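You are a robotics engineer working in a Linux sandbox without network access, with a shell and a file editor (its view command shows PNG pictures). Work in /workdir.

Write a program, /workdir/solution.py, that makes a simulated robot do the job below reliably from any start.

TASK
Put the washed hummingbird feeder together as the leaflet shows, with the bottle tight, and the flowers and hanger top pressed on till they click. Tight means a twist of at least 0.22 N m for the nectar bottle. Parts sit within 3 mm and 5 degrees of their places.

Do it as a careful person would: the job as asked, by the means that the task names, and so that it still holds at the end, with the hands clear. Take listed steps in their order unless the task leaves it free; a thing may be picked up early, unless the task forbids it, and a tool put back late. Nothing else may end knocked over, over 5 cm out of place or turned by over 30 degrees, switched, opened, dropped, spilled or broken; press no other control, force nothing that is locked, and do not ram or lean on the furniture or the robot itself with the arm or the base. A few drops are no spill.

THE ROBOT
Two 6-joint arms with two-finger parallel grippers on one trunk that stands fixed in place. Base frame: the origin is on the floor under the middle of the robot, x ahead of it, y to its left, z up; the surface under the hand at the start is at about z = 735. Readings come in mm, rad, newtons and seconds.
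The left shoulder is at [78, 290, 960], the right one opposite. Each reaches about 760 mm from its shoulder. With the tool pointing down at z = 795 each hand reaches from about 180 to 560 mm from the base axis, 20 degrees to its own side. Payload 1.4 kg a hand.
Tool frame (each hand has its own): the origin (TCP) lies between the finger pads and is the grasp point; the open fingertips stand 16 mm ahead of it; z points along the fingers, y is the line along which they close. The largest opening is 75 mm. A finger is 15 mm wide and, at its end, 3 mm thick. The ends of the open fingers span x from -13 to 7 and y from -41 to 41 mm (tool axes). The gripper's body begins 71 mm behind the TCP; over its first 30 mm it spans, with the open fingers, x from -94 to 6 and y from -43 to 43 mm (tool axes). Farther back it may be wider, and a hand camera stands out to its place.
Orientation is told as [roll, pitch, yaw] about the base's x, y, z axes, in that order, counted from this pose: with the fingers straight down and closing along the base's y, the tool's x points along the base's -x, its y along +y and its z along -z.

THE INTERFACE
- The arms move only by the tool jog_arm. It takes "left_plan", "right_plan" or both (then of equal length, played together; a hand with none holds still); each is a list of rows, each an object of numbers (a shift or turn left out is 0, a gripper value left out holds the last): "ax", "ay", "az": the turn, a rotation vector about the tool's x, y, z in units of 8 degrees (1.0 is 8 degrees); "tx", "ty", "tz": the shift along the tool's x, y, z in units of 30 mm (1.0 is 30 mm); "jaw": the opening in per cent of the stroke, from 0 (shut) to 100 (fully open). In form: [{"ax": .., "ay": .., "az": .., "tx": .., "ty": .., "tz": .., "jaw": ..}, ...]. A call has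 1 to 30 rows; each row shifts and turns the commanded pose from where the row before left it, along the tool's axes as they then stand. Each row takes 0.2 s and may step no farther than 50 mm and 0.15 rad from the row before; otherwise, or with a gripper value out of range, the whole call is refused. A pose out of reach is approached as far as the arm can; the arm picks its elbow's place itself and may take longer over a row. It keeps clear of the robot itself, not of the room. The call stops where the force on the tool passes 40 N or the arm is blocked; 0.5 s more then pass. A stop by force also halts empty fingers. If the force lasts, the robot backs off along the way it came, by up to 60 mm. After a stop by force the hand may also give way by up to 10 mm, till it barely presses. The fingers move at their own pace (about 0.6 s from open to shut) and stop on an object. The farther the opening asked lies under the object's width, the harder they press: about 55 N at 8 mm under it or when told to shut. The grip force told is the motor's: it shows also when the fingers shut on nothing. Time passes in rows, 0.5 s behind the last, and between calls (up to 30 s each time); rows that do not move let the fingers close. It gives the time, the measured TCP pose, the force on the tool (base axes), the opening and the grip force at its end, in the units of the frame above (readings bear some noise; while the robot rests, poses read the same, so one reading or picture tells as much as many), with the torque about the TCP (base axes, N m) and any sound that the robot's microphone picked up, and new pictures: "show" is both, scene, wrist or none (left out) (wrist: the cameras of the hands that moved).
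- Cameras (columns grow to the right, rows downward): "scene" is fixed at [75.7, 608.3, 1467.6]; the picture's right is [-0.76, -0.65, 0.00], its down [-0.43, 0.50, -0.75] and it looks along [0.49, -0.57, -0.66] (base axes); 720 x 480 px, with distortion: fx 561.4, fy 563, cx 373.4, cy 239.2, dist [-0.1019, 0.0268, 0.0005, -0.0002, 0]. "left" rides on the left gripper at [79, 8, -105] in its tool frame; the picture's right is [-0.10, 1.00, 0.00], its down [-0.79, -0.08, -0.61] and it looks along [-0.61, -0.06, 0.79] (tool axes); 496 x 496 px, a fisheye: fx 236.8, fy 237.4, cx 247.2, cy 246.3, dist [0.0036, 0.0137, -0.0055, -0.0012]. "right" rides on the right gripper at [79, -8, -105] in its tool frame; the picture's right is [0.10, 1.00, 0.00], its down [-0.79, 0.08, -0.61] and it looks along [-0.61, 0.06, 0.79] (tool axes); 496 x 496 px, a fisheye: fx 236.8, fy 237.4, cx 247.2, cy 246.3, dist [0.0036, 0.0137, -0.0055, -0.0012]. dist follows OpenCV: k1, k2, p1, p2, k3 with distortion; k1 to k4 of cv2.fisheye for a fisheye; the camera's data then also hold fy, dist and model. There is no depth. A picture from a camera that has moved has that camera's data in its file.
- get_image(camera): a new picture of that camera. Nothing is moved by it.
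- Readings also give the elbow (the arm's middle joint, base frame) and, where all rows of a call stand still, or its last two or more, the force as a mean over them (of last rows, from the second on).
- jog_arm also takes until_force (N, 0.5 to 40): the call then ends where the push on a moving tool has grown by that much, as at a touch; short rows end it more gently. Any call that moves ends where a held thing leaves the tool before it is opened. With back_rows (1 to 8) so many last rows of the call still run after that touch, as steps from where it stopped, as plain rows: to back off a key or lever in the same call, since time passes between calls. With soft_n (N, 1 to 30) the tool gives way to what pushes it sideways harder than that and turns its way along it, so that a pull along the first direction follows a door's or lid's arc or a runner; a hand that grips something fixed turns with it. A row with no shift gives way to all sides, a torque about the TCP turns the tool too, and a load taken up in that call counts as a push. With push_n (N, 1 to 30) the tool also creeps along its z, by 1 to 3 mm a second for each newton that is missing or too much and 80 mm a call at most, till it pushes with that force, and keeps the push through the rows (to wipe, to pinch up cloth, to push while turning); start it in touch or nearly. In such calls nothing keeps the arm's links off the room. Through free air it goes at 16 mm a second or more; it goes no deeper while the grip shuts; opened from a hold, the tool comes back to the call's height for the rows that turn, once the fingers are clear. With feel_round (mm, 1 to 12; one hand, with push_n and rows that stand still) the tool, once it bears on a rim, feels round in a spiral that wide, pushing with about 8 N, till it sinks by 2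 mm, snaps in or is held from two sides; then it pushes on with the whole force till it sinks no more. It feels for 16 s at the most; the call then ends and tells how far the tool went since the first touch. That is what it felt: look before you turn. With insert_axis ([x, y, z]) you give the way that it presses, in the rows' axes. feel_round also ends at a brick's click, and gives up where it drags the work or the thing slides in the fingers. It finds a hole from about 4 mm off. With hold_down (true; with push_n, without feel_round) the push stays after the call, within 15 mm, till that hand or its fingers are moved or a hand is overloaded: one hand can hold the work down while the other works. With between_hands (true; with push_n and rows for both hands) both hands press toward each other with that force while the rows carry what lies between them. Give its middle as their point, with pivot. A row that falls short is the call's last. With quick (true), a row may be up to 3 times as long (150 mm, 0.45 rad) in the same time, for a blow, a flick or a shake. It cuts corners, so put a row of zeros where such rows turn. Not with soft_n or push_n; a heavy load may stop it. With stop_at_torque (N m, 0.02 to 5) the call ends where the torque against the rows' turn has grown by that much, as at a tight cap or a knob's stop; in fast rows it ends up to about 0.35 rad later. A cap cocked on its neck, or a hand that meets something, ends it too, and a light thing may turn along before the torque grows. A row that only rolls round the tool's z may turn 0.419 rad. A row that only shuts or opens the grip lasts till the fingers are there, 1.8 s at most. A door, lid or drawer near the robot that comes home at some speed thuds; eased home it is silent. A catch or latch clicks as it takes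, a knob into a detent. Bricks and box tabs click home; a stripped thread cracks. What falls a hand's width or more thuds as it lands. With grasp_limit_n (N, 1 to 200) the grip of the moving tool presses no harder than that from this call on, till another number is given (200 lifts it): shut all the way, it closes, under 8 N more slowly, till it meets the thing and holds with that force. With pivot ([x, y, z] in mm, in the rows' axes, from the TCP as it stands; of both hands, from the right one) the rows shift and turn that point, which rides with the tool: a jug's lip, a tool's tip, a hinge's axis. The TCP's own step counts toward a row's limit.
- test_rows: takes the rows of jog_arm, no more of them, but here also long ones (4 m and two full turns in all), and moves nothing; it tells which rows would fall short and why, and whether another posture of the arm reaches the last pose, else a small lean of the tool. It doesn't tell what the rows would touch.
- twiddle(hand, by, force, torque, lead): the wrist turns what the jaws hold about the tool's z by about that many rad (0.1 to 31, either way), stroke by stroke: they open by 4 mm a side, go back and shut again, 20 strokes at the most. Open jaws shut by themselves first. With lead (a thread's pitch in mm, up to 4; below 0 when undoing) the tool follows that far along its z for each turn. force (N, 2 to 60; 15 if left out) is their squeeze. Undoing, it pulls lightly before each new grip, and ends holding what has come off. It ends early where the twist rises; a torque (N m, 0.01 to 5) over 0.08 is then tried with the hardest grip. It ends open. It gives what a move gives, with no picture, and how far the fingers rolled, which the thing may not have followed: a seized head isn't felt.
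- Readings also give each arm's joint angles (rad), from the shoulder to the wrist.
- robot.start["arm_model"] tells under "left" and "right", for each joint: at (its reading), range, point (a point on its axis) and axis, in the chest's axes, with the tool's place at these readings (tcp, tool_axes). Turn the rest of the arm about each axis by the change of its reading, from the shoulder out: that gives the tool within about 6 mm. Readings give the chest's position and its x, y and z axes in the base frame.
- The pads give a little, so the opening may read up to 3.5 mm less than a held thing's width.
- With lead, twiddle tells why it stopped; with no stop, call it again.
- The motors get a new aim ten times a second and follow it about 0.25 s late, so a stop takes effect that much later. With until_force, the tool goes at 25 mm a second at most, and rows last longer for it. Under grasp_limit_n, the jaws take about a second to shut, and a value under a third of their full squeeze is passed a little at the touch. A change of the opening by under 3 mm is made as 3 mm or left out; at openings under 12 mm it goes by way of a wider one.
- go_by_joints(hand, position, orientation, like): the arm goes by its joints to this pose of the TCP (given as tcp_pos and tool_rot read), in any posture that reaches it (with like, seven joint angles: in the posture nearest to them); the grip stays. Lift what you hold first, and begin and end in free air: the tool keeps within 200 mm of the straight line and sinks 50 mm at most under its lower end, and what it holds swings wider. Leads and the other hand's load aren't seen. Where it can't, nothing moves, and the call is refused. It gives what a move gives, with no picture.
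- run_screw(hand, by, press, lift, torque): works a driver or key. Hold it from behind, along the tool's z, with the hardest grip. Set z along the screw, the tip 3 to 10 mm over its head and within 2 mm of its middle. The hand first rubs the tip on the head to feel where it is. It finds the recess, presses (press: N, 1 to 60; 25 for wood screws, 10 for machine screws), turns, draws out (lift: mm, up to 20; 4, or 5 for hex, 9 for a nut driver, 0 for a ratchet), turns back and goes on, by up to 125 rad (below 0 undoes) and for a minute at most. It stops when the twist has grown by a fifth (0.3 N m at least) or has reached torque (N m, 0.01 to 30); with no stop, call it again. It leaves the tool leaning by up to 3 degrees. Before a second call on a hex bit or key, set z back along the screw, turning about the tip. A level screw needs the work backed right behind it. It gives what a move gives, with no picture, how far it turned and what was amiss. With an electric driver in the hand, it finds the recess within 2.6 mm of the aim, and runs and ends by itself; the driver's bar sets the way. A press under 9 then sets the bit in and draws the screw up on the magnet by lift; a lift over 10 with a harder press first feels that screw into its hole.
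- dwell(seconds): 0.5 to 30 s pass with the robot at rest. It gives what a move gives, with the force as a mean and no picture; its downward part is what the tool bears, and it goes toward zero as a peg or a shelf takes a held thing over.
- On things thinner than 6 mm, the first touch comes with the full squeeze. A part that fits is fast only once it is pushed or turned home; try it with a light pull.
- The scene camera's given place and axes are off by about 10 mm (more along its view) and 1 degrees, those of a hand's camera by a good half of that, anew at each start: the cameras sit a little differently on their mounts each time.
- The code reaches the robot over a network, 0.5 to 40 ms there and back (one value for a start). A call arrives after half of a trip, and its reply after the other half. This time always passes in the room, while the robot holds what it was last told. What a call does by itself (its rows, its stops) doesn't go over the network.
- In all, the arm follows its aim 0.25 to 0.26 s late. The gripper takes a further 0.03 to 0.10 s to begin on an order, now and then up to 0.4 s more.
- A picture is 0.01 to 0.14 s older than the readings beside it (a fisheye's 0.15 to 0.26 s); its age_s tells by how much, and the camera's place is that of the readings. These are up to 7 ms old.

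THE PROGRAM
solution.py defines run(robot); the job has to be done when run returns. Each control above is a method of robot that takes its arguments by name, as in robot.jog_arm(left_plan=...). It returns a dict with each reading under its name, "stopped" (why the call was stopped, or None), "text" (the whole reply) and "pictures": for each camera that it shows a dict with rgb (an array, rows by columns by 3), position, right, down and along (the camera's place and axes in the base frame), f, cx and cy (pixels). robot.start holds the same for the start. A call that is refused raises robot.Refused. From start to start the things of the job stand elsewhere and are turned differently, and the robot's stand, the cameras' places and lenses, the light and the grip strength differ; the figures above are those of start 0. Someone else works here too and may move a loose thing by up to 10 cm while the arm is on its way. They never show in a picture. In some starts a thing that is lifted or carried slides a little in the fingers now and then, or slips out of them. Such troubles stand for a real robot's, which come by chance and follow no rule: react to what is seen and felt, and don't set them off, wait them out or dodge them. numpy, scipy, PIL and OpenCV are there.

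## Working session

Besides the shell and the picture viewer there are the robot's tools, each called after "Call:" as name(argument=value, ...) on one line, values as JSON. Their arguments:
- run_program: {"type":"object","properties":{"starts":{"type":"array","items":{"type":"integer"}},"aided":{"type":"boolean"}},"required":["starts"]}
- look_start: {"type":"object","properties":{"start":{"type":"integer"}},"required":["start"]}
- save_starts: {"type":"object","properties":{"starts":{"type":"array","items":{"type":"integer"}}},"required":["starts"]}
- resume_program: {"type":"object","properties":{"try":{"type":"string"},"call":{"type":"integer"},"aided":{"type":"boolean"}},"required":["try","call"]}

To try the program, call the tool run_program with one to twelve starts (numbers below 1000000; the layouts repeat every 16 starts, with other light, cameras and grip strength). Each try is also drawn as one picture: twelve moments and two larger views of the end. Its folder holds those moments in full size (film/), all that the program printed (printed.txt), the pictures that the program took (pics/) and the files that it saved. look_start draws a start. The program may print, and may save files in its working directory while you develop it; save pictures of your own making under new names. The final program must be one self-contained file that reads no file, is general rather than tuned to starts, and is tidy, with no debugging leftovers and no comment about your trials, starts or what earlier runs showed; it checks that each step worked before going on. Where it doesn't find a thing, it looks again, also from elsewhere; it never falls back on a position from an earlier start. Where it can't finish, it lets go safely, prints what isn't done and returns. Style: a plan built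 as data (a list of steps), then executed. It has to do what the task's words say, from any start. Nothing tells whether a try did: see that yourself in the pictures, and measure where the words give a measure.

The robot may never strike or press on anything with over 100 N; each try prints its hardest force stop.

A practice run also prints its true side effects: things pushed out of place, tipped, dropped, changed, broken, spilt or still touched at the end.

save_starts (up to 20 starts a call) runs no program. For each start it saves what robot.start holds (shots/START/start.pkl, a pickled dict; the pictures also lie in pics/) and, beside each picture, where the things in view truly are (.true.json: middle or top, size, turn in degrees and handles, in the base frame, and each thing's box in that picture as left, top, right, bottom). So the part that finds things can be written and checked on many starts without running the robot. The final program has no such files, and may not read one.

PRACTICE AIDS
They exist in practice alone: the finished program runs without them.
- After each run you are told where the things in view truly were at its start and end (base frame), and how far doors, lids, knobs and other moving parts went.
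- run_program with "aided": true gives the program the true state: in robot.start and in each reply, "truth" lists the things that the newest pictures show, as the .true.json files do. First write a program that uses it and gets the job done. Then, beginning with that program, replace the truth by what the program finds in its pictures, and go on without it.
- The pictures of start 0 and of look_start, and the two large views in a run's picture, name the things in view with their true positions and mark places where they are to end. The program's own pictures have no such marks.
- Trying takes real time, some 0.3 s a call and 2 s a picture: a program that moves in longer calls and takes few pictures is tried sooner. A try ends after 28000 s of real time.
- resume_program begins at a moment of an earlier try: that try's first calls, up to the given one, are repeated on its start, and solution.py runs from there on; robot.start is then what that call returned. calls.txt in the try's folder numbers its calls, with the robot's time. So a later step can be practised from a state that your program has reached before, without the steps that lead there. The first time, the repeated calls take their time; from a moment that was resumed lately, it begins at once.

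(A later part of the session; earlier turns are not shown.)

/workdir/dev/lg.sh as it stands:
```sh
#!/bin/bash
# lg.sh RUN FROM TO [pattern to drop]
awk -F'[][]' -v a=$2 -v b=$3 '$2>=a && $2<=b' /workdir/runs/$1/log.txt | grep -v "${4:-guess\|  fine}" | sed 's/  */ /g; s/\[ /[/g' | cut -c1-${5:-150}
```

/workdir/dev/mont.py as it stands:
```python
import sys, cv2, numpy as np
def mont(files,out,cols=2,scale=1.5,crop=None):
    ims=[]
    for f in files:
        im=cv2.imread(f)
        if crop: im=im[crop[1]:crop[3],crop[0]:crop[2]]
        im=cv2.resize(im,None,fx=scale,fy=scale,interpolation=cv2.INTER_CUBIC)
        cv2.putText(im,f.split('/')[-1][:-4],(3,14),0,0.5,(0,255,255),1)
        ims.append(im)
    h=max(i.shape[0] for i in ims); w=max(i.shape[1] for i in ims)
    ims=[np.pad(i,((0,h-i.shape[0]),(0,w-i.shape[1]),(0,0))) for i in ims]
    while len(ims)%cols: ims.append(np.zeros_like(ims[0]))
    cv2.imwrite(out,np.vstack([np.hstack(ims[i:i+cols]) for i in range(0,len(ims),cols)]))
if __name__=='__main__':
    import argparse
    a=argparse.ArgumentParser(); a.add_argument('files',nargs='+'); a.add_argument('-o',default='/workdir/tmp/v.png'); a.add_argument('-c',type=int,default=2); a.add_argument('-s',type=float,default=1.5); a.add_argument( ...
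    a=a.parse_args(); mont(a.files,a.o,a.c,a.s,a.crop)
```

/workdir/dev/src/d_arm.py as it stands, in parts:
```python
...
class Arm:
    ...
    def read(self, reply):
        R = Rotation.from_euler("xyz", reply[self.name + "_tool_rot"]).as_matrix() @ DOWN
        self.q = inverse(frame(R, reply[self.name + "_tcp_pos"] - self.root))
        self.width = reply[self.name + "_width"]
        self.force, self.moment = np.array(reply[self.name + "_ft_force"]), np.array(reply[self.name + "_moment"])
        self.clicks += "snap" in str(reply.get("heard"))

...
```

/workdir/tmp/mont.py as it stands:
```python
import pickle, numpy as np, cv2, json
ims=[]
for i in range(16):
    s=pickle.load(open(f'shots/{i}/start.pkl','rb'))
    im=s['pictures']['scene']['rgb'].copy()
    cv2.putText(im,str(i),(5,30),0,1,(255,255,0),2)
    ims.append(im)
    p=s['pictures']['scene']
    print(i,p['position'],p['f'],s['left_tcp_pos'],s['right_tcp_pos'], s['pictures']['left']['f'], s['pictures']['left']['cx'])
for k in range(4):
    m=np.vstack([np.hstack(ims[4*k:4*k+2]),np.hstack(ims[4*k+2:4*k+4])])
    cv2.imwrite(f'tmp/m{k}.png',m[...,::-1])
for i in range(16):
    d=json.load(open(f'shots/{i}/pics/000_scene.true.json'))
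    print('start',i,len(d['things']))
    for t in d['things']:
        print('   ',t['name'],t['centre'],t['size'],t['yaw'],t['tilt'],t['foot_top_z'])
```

View /workdir/tmp/v.png

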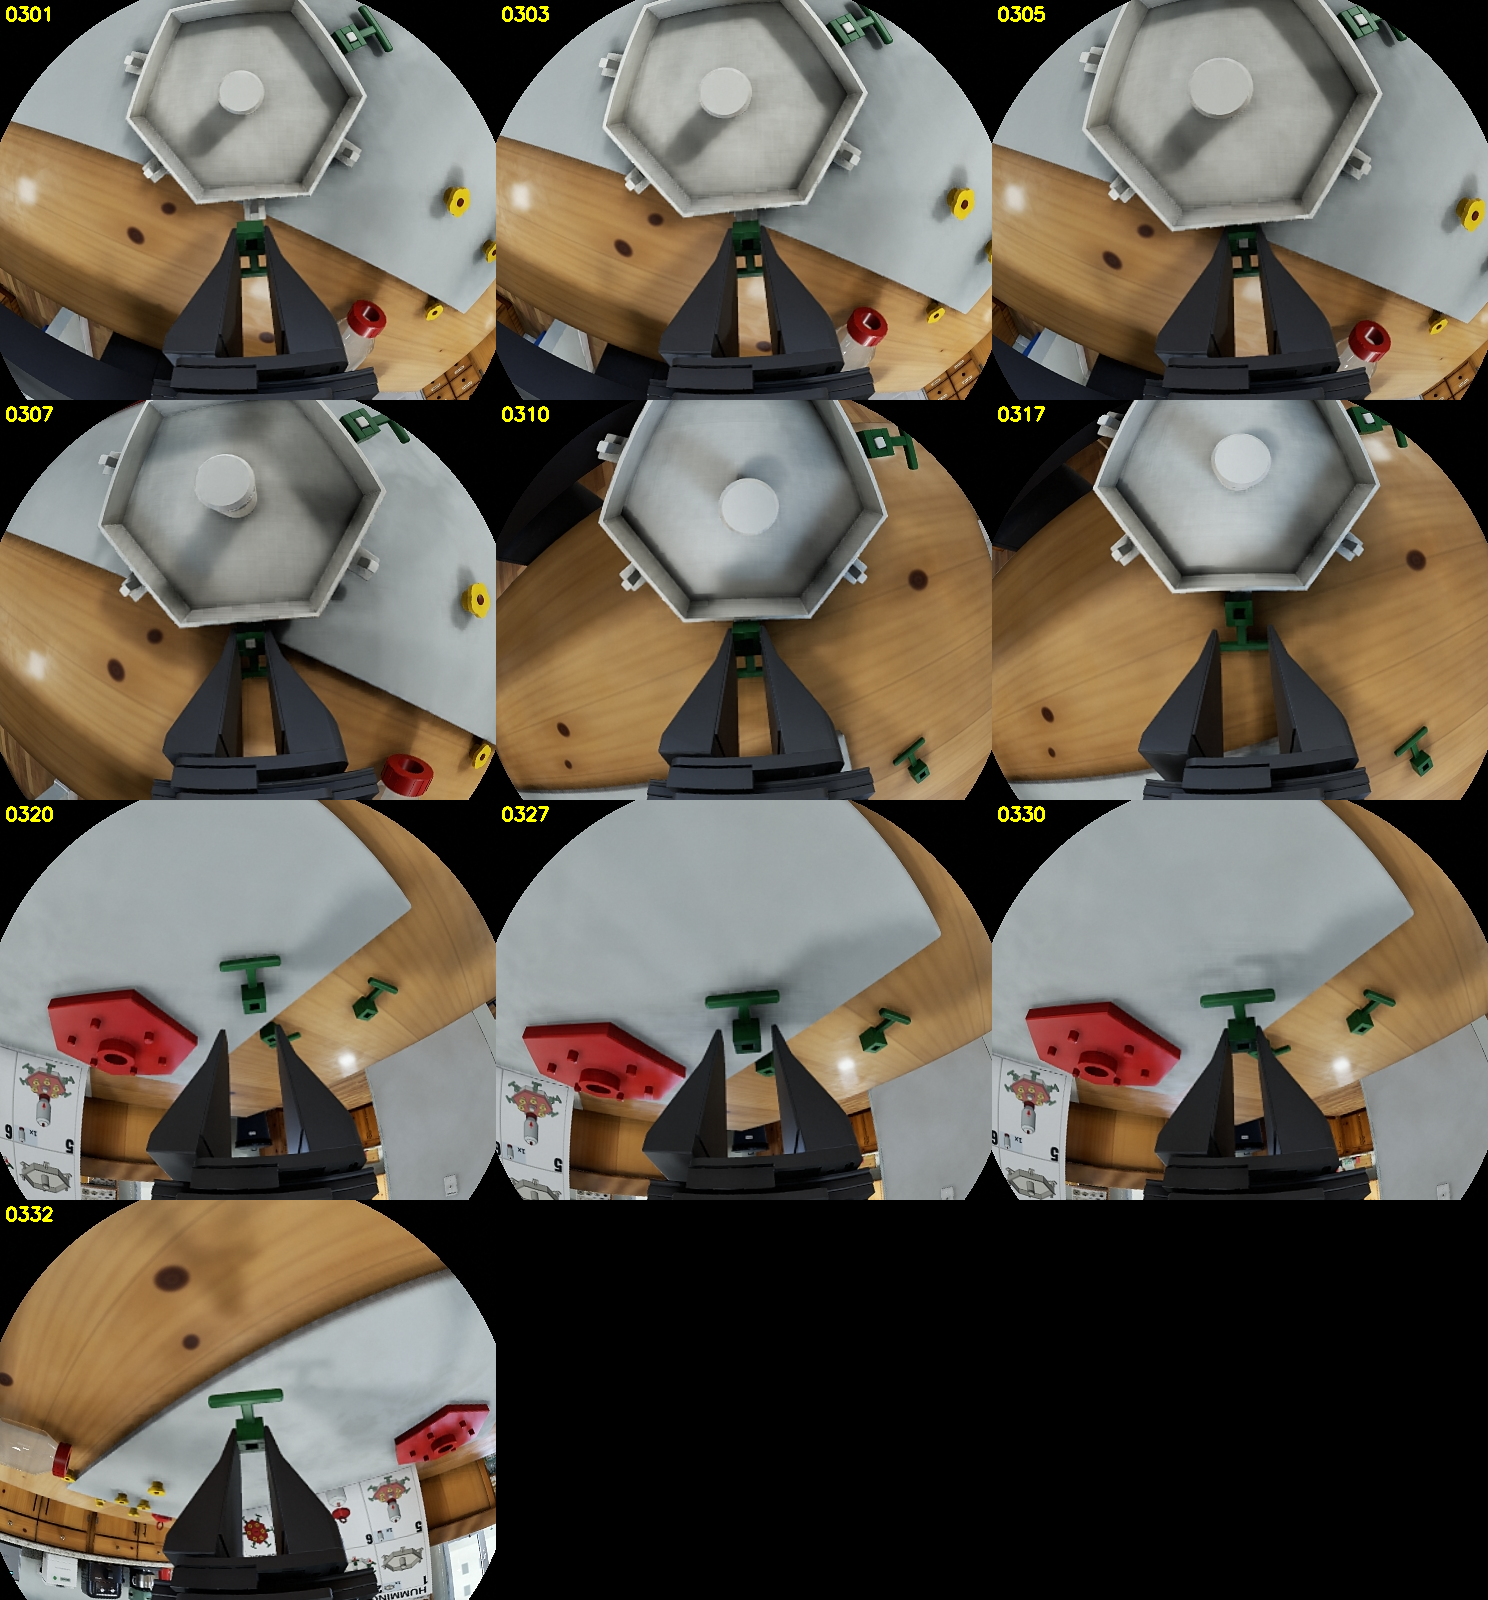

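```bash
cd /workdir; for a in "39 540 572" "42 1095 1135" "46 615 645"; do set -- $a; echo "--- $1"; dev/lg.sh 043_start$1 $2 $3 "guess\|  fine\|STEP" 150 | tail -24; done; python dev/mont.py $(ls runs/043_start39/v*.jpg | tail -3) $(ls runs/043_start42/v*.jpg | tail -3) $(ls runs/043_start46/v*.jpg | tail -3) -c 3 -s 0.7
```

```text
--- 39
[556] follow flower 0.30 0.30 97 [0.9 0. 2.1 -1.6 3.8 9.6]
[556] enter 17 1 [-0.1 -0.6 9.2 -2.3 3.8 0. ] [-1.1 -0.4 -0.2]
[558] feeder 0.42 711 [-0.2 -0. 0.4 -0.3 -0. 0.1]
[558] follow flower 0.38 0.37 94 [0.2 -0.3 -1.2 -2.2 4.2 9.1]
[558] enter 18 1 [0.8 -0.8 7.6 -2.1 4. 0. ] [-0.9 0.3 0.3]
[560] feeder 0.39 551 [0.1 -0.1 0.1 -0. -0.3 -0.1]
[560] follow flower 0.36 0.44 78 [-0.5 0.2 -0.2 0. 1.4 -4.8]
[560] enter 19 1 [-1. 0.1 7.3 -0.2 1.3 0. ] [0.5 0.2 -0.4]
[562] feeder 0.38 533 [0.1 -0.2 0.1 -0.1 -0.2 -0.4]
[562] follow flower 0.40 0.44 76 [0.3 -0.2 0.1 -0.3 -0.6 2.9]
[562] enter 20 1 [1.2 -0.2 6.6 -0.7 0.7 0. ] [-0.3 -0.4 0.3]
[564] feeder 0.31 125 [-34.3 -67.5 -1.2 1. 0.6 -20.4]
[564] follow flower 0.30 0.37 78 [1.3 -0.8 -0.8 -2.7 2.3 -13.8]
[564] enter 21 1 [20.1 69.9 8. -3.8 2.9 0.1] [0.6 1. 0.2]
[566] feeder 0.43 1082 [34.2 67. 0.7 -1.2 -0.6 20.4]
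[566] follow flower 0.35 0.43 81 [-0.9 0.5 0.1 -1.5 3.5 2.1]
[566] enter 22 1 [-14.5 -66.8 15.8 0.3 3. -0. ] [-0.1 0.6 1.2]
[568] feeder 0.37 210 [-0.9 -0.6 0.5 0.1 -0.1 -0.3]
[568] follow flower 0.00 0.00 0 [0. 0. 0. 0. 0. 0.]
[568] MISHAP the flower is not where it should be
[569] MISHAP there is no place for the flower
[570] MISHAP there is no place for the flower
[571] MISHAP there is no place for the flower
[572] MISHAP there is no place for the flower
--- 42
[1116] press [-0.1 0.2 7.3] [463.9 12. 926.8]
[1117] press [1.4 1.1 12.8] [463.7 11. 926. ]
[1118] press [0.9 0.7 13.6] [463.2 11.2 924.8]
[1119] t=1867.4 right n=2 {} p=[469.8 16.7 932.8] F=[0.5, 1.1, -0.5] M=[0.05, -0.06, -0.05] w=52.9 stop=stopped in row 2 (right hand): the arm was blo
[1120] feeder 0.49 2250 [1.1 1.9 0.5 -0. -0.2 0.2]
[1120] follow hanger 0.44 0.44 161 [-0.1 0.1 -0. -0.2 -0.1 1.5]
[1122] feeder 0.51 2310 [-5.4 -4.5 1.5 0. -0. -0.2]
[1122] follow hanger 0.41 0.42 162 [0. -0. -0. -0.1 -0.1 0. ]
[1122] enter 12 1 [-0.5 -0.8 2. -0.3 -0. 0. ] [-0.4 -1.2 2.7]
[1123] press [0.2 -0.4 5.9] [464.3 12.2 929.1]
[1124] press [-1.7 -0.6 6.3] [463.8 12.1 927.6]
[1125] press [-1.3 -1.3 11.2] [463.8 10.8 926.6]
[1126] press [-0.6 -0.6 11.2] [462.1 10.6 925.3]
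[1127] press [0.3 -0.3 16.2] [461.9 10.3 924.3]
[1128] t=1881.2 right n=2 {} p=[467.9 15.8 932.3] F=[0.5, 0.6, -0.6] M=[0.06, -0.04, 0.01] w=52.9 stop=stopped in row 2 (right hand): the arm was bloc
[1129] feeder 0.50 2252 [3.9 4.1 1. 0.1 -0.4 0.3]
[1129] follow hanger 0.51 0.50 149 [-0.1 0.1 0.1 -0.4 -0.9 23.9]
[1131] feeder 0.52 1865 [-5.9 -5. 0.8 0.3 -0.1 -0.5]
[1131] follow hanger 0.24 0.28 171 [-0.8 0.6 -0.4 1. 0.1 9.9]
[1131] MISHAP the hanger is not where it should be
[1132] MISHAP there is no place for the hanger
[1133] MISHAP there is no place for the hanger
[1134] MISHAP there is no place for the hanger
[1135] MISHAP there is no place for the hanger
--- 46
[628] feeder 0.46 1032 [1. -1.5 0.2 -0.1 -0.1 0. ]
[628] follow flower 0.55 0.63 101 [0. -0. 0. 0.2 -0.3 0.7]
[628] enter 1 0 [-3.5 0.1 10.6 0.3 -0.3 -0. ] [-0.1 0.9 -0.1]
[630] feeder 0.45 1011 [0.2 -0.3 -0. 0. -0.3 -0. ]
[630] follow flower 0.56 0.62 85 [-0. 0. 0. -0.4 0.3 -0.4]
[630] enter 2 0 [0.7 0. 11.8 -0. -0.1 -0. ] [-0.5 -0.3 0.2]
[632] feeder 0.39 883 [0.1 -0.1 -0.4 -0.1 -0.1 0. ]
[632] follow flower 0.57 0.63 79 [0. -0. -0. -1.2 1.1 -3. ]
[632] enter 10 1 [4.3 5.5 8.3 -0.2 -0.5 -0. ] [-0.2 -0.4 3.1]
[634] feeder 0.41 1004 [-0.7 0.1 0.5 0. -0.6 0. ]
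[634] follow flower 0.60 0.61 58 [-0.2 0.1 0.2 -0.4 -0.7 -8.8]
[634] enter 11 1 [-0.1 -1. 1.4 -1.3 -0.4 0. ] [-0.2 0. 1.1]
[635] press [-1.4 -0.8 2.7] [481.6 36.9 794.9]
[636] press [0.5 0.3 7. ] [481.2 36.8 794.4]
[637] press [-0.1 -0.2 8. ] [479.6 36.8 793.1]
[638] t=1292.8 right n=2 {} p=[484.9 41.4 800. ] F=[1.3, 0.1, 0.0] M=[0.01, 0.01, 0.01] w=27.3 stop=stopped in row 2 (right hand): the arm was blocked
[639] feeder 0.37 1002 [1.9 3.1 -0. -0.1 -0.5 -1.8]
[639] follow flower 0.61 0.61 59 [0.1 -0.1 -0. 0.2 0.3 -8.3]
[641] feeder 0.28 633 [-4.3 -6.5 0.2 -0.1 -0.2 2.3]
[641] MISHAP the feeder is not where it should be
[642] MISHAP there is no place for the flower
[643] MISHAP there is no place for the flower
[644] MISHAP there is no place for the flower
[645] MISHAP there is no place for the flower
```

View /workdir/tmp/v.png

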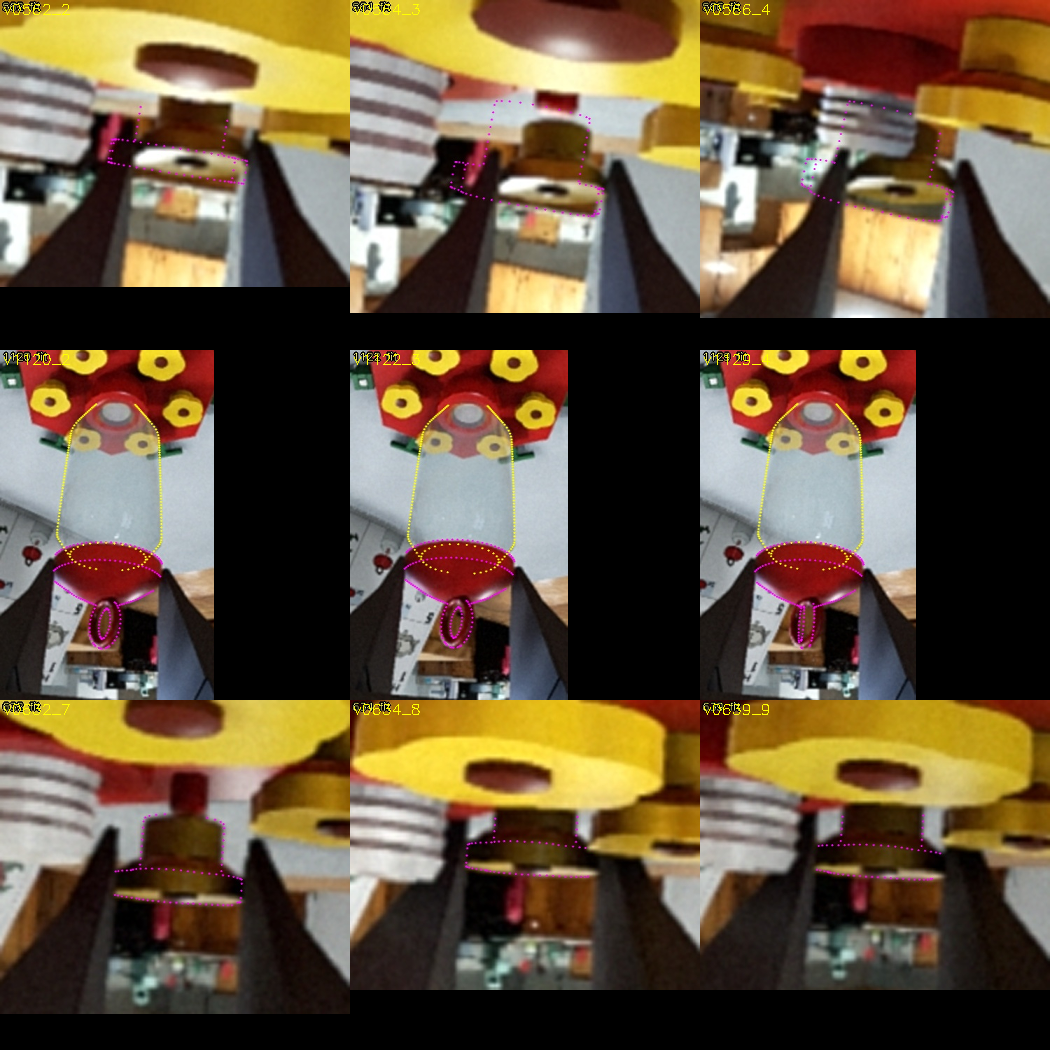

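```bash
cd /workdir; grep -h "blocked" runs/043_start42/log.txt | head -1 | cut -c1-500; cat > tmp/st.py <<'E'
import sys,glob,re,numpy as np
pat=sys.argv[1]; kinds=sys.argv[2].split(',')
for f in sorted(glob.glob(f'/workdir/runs/{pat}*/log.txt')):
    L=open(f).read().split('==== STEP')
    for blk in L:
        m=re.search(r'\[(\d+)\] leg (\w+) \[(.*?)\] (\S+) (\w+) (\S+) (\S+) \[(.*?)\] (\S+) (\S+)',blk)
        if not m or m[7]=='None' or m[2] not in kinds: continue
        pecks=len(re.findall(r'enter \d\d 1',blk)); rounds=len(re.findall(r'enter \d 0',blk))
        if not rounds: continue
        F=[float(x.split()[2]) for x in re.findall(r'press \[(.*?)\]',blk)]
        mis=re.findall(r'MISHAP (.*)',blk)
        print(f.split('/')[-2][9:],m[1],m[2],m[5][0],'r',round(np.hypot(float(m[8].split()[0])-60,abs(float(m[8].split()[1]))-300*(1 if (float(m[8].split()[1])>0)==(m[5]=='left') else -1))),'lean',round(float(m[10])),'rounds',rounds,'pecks',pecks,'n',len(F),'Fmax',max(F,default=0),'blk',blk.count('blocked'),'snap',blk.count("'snap'"),[x[:30] for x in mis] or '')
E
python tmp/st.py 043 hanger,bottle,cover; python tmp/st.py 043 flower | awk '{print $1,$2,$4,$6,"L"$8,"r"$10,"p"$12,"n"$14,"F"$16,"b"$18,"s"$20,$21,$22}' | paste - - - | column -t | cut -c1-220
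```

```text
[1119]     t=1867.4 right n=2 {} p=[469.8  16.7 932.8] F=[0.5, 1.1, -0.5] M=[0.05, -0.06, -0.05] w=52.9 stop=stopped in row 2 (right hand): the arm was blocked; the commanded pose is now the measured one {'stopped in row 2 (right hand)': 'the arm was blocked; the commanded pose is now the measured one'}
2 489 cover l r 519 lean 25 rounds 2 pecks 1 n 1 Fmax 3.9 blk 0 snap 0 
2 776 bottle r r 497 lean 50 rounds 4 pecks 1 n 0 Fmax 0 blk 0 snap 0 
2 1176 hanger r r 478 lean 25 rounds 5 pecks 2 n 4 Fmax 10.2 blk 0 snap 1 
36 567 cover l r 535 lean 25 rounds 3 pecks 1 n 2 Fmax 5.0 blk 0 snap 0 
36 1121 bottle r r 509 lean 45 rounds 3 pecks 1 n 0 Fmax 0 blk 0 snap 0 
37 474 cover l r 499 lean 30 rounds 2 pecks 1 n 1 Fmax 4.0 blk 0 snap 0 
37 732 bottle l r 500 lean 50 rounds 4 pecks 1 n 0 Fmax 0 blk 0 snap 0 
37 1128 hanger r r 505 lean 45 rounds 4 pecks 13 n 29 Fmax 17.3 blk 12 snap 1 
38 371 cover l r 527 lean 25 rounds 2 pecks 1 n 1 Fmax 2.9 blk 0 snap 0 
38 674 bottle l r 529 lean 45 rounds 4 pecks 2 n 0 Fmax 0 blk 0 snap 0 ['the bottle is not where it sho']
38 712 bottle r r 544 lean 20 rounds 3 pecks 1 n 0 Fmax 0 blk 0 snap 0 
38 1114 hanger r r 531 lean 40 rounds 3 pecks 1 n 6 Fmax 18.5 blk 2 snap 1 
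39 357 cover l r 480 lean 35 rounds 3 pecks 1 n 1 Fmax 2.7 blk 0 snap 0 
40 468 cover l r 486 lean 25 rounds 3 pecks 1 n 1 Fmax 4.7 blk 0 snap 0 
40 715 bottle l r 496 lean 40 rounds 5 pecks 1 n 0 Fmax 0 blk 0 snap 0 
40 1060 hanger r r 512 lean 25 rounds 3 pecks 3 n 7 Fmax 17.2 blk 0 snap 1 
41 427 cover l r 476 lean 25 rounds 5 pecks 1 n 1 Fmax 4.8 blk 0 snap 0 
41 793 bottle r r 485 lean 35 rounds 3 pecks 1 n 0 Fmax 0 blk 0 snap 0 
41 1200 hanger r r 472 lean 40 rounds 5 pecks 5 n 6 Fmax 16.7 blk 2 snap 1 
42 440 cover l r 487 lean 35 rounds 2 pecks 1 n 1 Fmax 3.4 blk 0 snap 0 
42 699 bottle l r 486 lean 14 rounds 2 pecks 1 n 0 Fmax 0 blk 0 snap 0 
42 1092 hanger r r 516 lean 40 rounds 3 pecks 3 n 10 Fmax 16.2 blk 4 snap 0 ['the hanger is not where it sho']
45 455 cover l r 473 lean 25 rounds 2 pecks 1 n 2 Fmax 5.4 blk 0 snap 0 
45 815 bottle l r 476 lean 55 rounds 3 pecks 1 n 0 Fmax 0 blk 0 snap 0 
45 1138 hanger r r 473 lean 20 rounds 3 pecks 1 n 8 Fmax 20.8 blk 0 snap 1 
46 454 cover l r 516 lean 35 rounds 3 pecks 1 n 2 Fmax 3.6 blk 0 snap 0 
47 419 cover l r 523 lean 25 rounds 3 pecks 1 n 1 Fmax 4.4 blk 0 snap 0 bash: column: command not found
```

```bash
cd /workdir; wc -l dev/src/*.py; ls runs 2>/dev/null | tail -20; ls
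```

```text
   215 dev/src/a_geom.py
    70 dev/src/b_parts.py
   194 dev/src/c_vision.py
   235 dev/src/d_arm.py
   130 dev/src/e_world.py
   302 dev/src/f_plan.py
   241 dev/src/g_find.py
   104 dev/src/h_start.py
   136 dev/src/i_look.py
   364 dev/src/j_hands.py
   187 dev/src/k_job.py
  2178 total
042_start22
042_start23
042_start24
042_start25
042_start26
042_start27
042_start28
042_start30
043_start2
043_start35
043_start36
043_start37
043_start38
043_start39
043_start40
043_start41
043_start42
043_start45
043_start46
043_start47
dev
pics
runs
shots
solution.py
start0
tmp
```

```bash
cd /workdir; cat dev/src/a_geom.py dev/src/b_parts.py
```

```text
import itertools
from collections import namedtuple
from contextlib import suppress
from functools import lru_cache

import cv2
import numpy as np
from scipy.optimize import least_squares
from scipy.sparse.csgraph import dijkstra
from scipy.spatial import ConvexHull, KDTree
from scipy.spatial.transform import Rotation

# ---------------------------------------------------------------------------
# Frames (4 x 4 matrices, millimetres)
# ---------------------------------------------------------------------------

rad = np.radians
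norm = np.linalg.norm
X, Y, Z = np.eye(3)


def frame(R=np.eye(3), p=(0, 0, 0)):
    T = np.zeros(np.broadcast_shapes(np.shape(R)[:-2], np.shape(p)[:-1]) + (4, 4))
    T[..., :3, :3], T[..., :3, 3], T[..., 3, 3] = R, p, 1
    return T


def shift(*p):
    return frame(p=p[0] if len(p) == 1 else p)


def rot(v):
    return Rotation.from_rotvec(np.array(v, float)).as_matrix()


def turn(v):
    return frame(rot(v))


def rotvec(R):
    return Rotation.from_matrix(R[..., :3, :3]).as_rotvec()


def trued(T):
    """The frame, rid of rounding errors."""
    return frame(rot(rotvec(T)), T[:3, 3])


def inv(T):
    back = np.swapaxes(T[..., :3, :3], -1, -2)
    return frame(back, -(back @ T[..., :3, 3:])[..., 0])


def apply(T, p):
    """Points moved by one frame, or by each of several."""
    return np.asarray(p, float) @ np.swapaxes(T[..., :3, :3], -1, -2) + (T[:3, 3] if T.ndim == 2 else T[:, None, :3, 3])


def unit(v):
    return v / np.maximum(norm(v, axis=-1, keepdims=True), 1e-12)


def angle(a, b):
    return np.degrees(np.arccos(np.clip(unit(a) @ unit(b), -1, 1)))


def heading(T):
    return np.arctan2(T[1, 0] - T[0, 1], T[0, 0] + T[1, 1])


def swing(a, b):
    """The shortest rotation that takes direction a to direction b."""
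    axis = np.cross(a, b)
    if norm(axis) < 1e-9:
        axis = np.cross(a, [0.6, 0.48, 0.64])
    return rot(unit(axis) * rad(angle(a, b)))


def nudge(T, d):
    """T shifted by d[:3] and turned about its own origin by d[3:]."""
    return frame(rot(d[3:]) @ T[:3, :3], T[:3, 3] + d[:3])


def gap(A, B):
    """The nudge that takes A to B."""
    return np.concatenate([B[..., :3, 3] - A[..., :3, 3], rotvec(B @ inv(A))], -1)


def spread(mm, deg, R=None):
    """Covariance of a nudge, from its deviations along and about the axes R."""
    s = np.r_[np.broadcast_to(mm, 3), rad(np.broadcast_to(deg, 3))]
    B = np.kron(np.eye(2), np.eye(3) if R is None else R[:3, :3])
    return B @ np.diag(s ** 2) @ B.T


# ---------------------------------------------------------------------------
# Shapes: unions of convex solids, with the edges that show in a picture
# ---------------------------------------------------------------------------

WHITE, GREEN, YELLOW, RED, BLACK, CLEAR = range(6)


def ring(r, z, n=24, phase=0.0, at=(0, 0)):
    a = phase + np.arange(n) * 2 * np.pi / n
    return np.c_[at[0] + r * np.cos(a), at[1] + r * np.sin(a), np.full(n, z)]


def lathe(profile, n=24, phase=0.0, at=(0, 0)):
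    return np.vstack([ring(r, z, n, phase, at) for r, z in profile])


def box(xs, ys, zs):
    return np.array(list(itertools.product(xs, ys, zs)), float)


def around(n, corners):
    return [apply(turn(Z * 2 * np.pi * k / n), corners) for k in range(n)]


class Solid:
    """A convex body: the hull of its corners."""

    def __init__(self, corners):
        self.corners = corners
        self.hull = ConvexHull(corners)
        _, first = np.unique(self.hull.equations.round(4) + 0.0, axis=0, return_index=True)
        self.planes = self.hull.equations[first]
        self.middle = (corners.min(0) + corners.max(0)) / 2
        self.radius = norm(corners - self.middle, axis=1).max()

    def distance(self, p):
        """How far points lie outside (a lower bound); negative inside."""
        return (p @ self.planes[:, :3].T + self.planes[:, 3]).max(-1)

    def crossed(self, eye, p, grow):
        """Whether the sight lines from eye to the points pass through the body."""
        at_eye = self.planes[:, :3] @ eye + self.planes[:, 3] - grow
        rate = (p - eye) @ self.planes[:, :3].T
        t = -at_eye / np.where(abs(rate) < 1e-9, 1e-9, rate)
        entry = np.where(rate < 0, t, 0).max(1)
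        return entry < np.minimum(np.where(rate >= 0, t, 1).min(1), 1)

    def edges(self):
        """(end, end, normal, normal) for each edge between two faces."""
        hull = self.hull
        for f, (corners, others) in enumerate(zip(hull.simplices, hull.neighbors)):
            for k, g in enumerate(others):
                n1, n2 = hull.equations[f, :3], hull.equations[g, :3]
                if f < g and n1 @ n2 < 0.9998:
                    yield *self.corners[np.delete(corners, k)], n1, n2


EDGE = np.dtype([("p", float, 3), ("along", float, 3), ("n1", float, 3), ("n2", float, 3),
                 ("colour", int), ("sharp", bool), ("hole", bool)])


class Shape:
    """Solids as (corners, colour); holes as (outline, normal of the face that they open on)."""

    def __init__(self, solids, holes=(), step=2.0, seam=0.01):
        self.solids = [Solid(corners) for corners, _ in solids]
        self.colours = [colour for _, colour in solids]
        rows = []
        for solid, colour in zip(self.solids, self.colours):
            for a, b, n1, n2 in solid.edges():
                rows += [(p, unit(b - a), n1, n2, colour, n1 @ n2 < 0.6 and colour != BLACK, False) for p in self.dots(a, b, step)]
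        edges = np.array(rows, EDGE)
        free = np.ones(len(edges), bool)
        for solid in self.solids:
            for n in (edges["n1"], edges["n2"]):
                free &= solid.distance(edges["p"] + 0.2 * n) > seam
        rows = []
        for outline, n in holes:
            for a, b in zip(outline, np.roll(outline, 1, 0)):
                outward = unit((a + b) / 2 - outline.mean(0))
                rows += [(p, unit(b - a), n, -outward, WHITE, True, True) for p in self.dots(a, b, step)]
        self.edges = np.concatenate([edges[free], np.array(rows, EDGE)])
        self.corners = np.vstack([s.corners for s in self.solids])
        self.middle = (self.corners.min(0) + self.corners.max(0)) / 2
        self.radius = norm(self.corners - self.middle, axis=1).max()

    @staticmethod
    def dots(a, b, step):
        n = max(1, int(norm(b - a) / step))
        return [a + (b - a) * (k + 0.5) / n for k in range(n)]

    @classmethod
    def joined(cls, placed):
        """One shape out of (shape, pose) pairs."""
        whole = cls.__new__(cls)
        whole.solids = [Solid(apply(pose, solid.corners)) for shape, pose in placed for solid in shape.solids]
        whole.colours = [colour for shape, _ in placed for colour in shape.colours]
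        whole.edges = np.concatenate([shape.edges for shape, _ in placed])
        poses = np.concatenate([[pose] * len(shape.edges) for shape, pose in placed])
        for field in ("p", "along", "n1", "n2"):
            whole.edges[field] = np.einsum("nij,nj->ni", poses[:, :3, :3], whole.edges[field])
        whole.edges["p"] += poses[:, :3, 3]
        return whole

    def hides(self, eye, p, grow=-0.15):
        """Which points the shape hides from the eye (all in the shape's frame)."""
        hidden = np.zeros(len(p), bool)
        rays = unit(p - eye)
        for solid, colour in zip(self.solids, self.colours):
            to = solid.middle - eye
            near = np.flatnonzero(~hidden & (to @ to - (rays @ to) ** 2 < (solid.radius + grow + 1) ** 2))
            if len(near) and colour != CLEAR:
                hidden[near] = solid.crossed(eye, p[near], grow)
        return hidden

    def distance(self, p):
        return np.min([s.distance(p) for s in self.solids], axis=0)


from devlog import log, trace, sketch, keep, keep_view, checkpoint, S  # dev
from a_geom import *  # dev
# The parts. Each has its origin at the middle of its underside, with z up as it is assembled.

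HEX = 1 / np.cos(np.pi / 6)
PEG_RADIUS, PIN_RADIUS = 80.0, 47.0
THREAD, PITCH = 9.0, 3.0  # the bottle runs down so far, so far a turn


def make_dish():
    inner, outer = 61.8, 65.1
    wall = np.array([[r, s * r * np.tan(np.pi / 6), z] for r in (inner, outer) for s in (-1, 1) for z in (0, 25.1)])
    solids = [lathe([(inner * HEX, 0), (inner * HEX, 3)], 6, np.pi / 6), lathe([(10.9, 3), (10.9, 51.5), (9.9, 52.5)])]
    solids += around(6, wall) + around(6, box((outer, 90), (-7.9, 7.9), (0, 3.1)))
    solids += around(6, box((PEG_RADIUS - 2.8, PEG_RADIUS + 2.8), (-2.8, 2.8), (3.1, 19.2)))
    return Shape([(s, WHITE) for s in solids], step=2.5)


def make_cover():
    plate = lathe([(68.8 * HEX, 0), (68.8 * HEX, 9.2), (67.8 * HEX, 10.1)], 6, np.pi / 6)
    studs = [lathe([(18.9, 10.1), (18.9, 22)], 32), *around(6, lathe([(4, 10.1), (4, 17.2), (3.2, 18)], 16, at=(PIN_RADIUS, 0)))]
    feet = [ring(18.9, 10.1, 32), *around(6, ring(4, 10.1, 12, at=(PIN_RADIUS, 0)))]
    return Shape([(plate, RED)] + [(s, WHITE) for s in studs], [(h, Z) for h in (ring(11.8, 22), *feet)], step=2.5)


def make_perch():
    bar = apply(shift(29.1, 0, 3.1) @ turn(X * np.pi / 2), lathe([(2.6, -18.7), (3.4, -17.9), (3.4, 17.9), (2.6, 18.7)], 16))
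    solids = [box((-7.95, 7.95), (-7.95, 7.95), (0, 15)), box((7.95, 29.1), (-2.9, 2.9), (0.1, 5)), bar]
    holes = [(ring(3.65 * 2 ** 0.5, z, 4, np.pi / 4), n) for z, n in ((15, Z), (0, -Z))]
    return Shape([(s, GREEN) for s in solids], holes, step=1.2)


def make_flower():
    solids = [lathe([(8.7, 0), (8.7, 11.9)])] + around(5, lathe([(8.22, 11.9), (8.22, 16.4)], 36, at=(5.92, 0)))
    return Shape([(s, YELLOW) for s in solids], [(ring(4.4, 0), -Z), (ring(4.4, 16.4), Z)], step=1.2)


def make_bottle():
    solids = [(lathe([(21.2, 0), (21.2, 15.3)], 32), RED), (lathe([(5.1, 122), (5.1, 132.8), (4.1, 133.8)], 16), RED),
              (lathe([(16, 15.3), (28, 40.5), (28, 111), (20, 122)], 32), CLEAR)]
    return Shape(solids, [(ring(12, 0), -Z)])


def make_hanger():
    hoop = [apply(shift(0, 0, 30.4) @ turn(Y * k * np.pi / 8) @ shift(10, 0, 0), ring(2.4, 0, 12)) for k in range(17)]
    solids = [lathe([(28, 0), (28, 8.4), (17.6, 15.3), (5, 20.9)], 40)] + [np.vstack(pair) for pair in zip(hoop, hoop[1:])]
    return Shape([(s, RED) for s in solids], step=1.5, seam=0.12)


SHAPES = {"dish": make_dish(), "cover": make_cover(), "perch": make_perch(),
          "flower": make_flower(), "bottle": make_bottle(), "hanger": make_hanger()}
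ROUND = ("flower", "hanger", "bottle")
FOLD = {"dish": 6, "cover": 6, "perch": 1, "flower": 24, "bottle": 24, "hanger": 24}  # like positions in a full turn


def aligned(kind, pose, like):
    """The pose, turned about its axis to the like position that is nearest to another."""
    spin, step = heading(inv(pose) @ like), 2 * np.pi / FOLD[kind]
    return pose @ turn(Z * (spin if kind in ROUND else step * round(spin / step)))


# Where each part goes: the part that carries it, how many seats there are, where the first lies,
# how high above its seat the part stands if it misses its peg, and whether it clicks home.
Joint = namedtuple("Joint", "base count at ledge clicks")
JOINTS = {
    "perch": Joint("dish", 6, (PEG_RADIUS, 0, 3.1), 16.1, False),
    "cover": Joint("dish", 1, (0, 0, 19), 27.5, False),
    "flower": Joint("cover", 6, (PIN_RADIUS, 0, 10.1), 7.9, True),
    "bottle": Joint("dish", 1, (0, 0, 41), 11.5, False),
    "hanger": Joint("bottle", 1, (0, 0, 122), 11.8, True),
}
```

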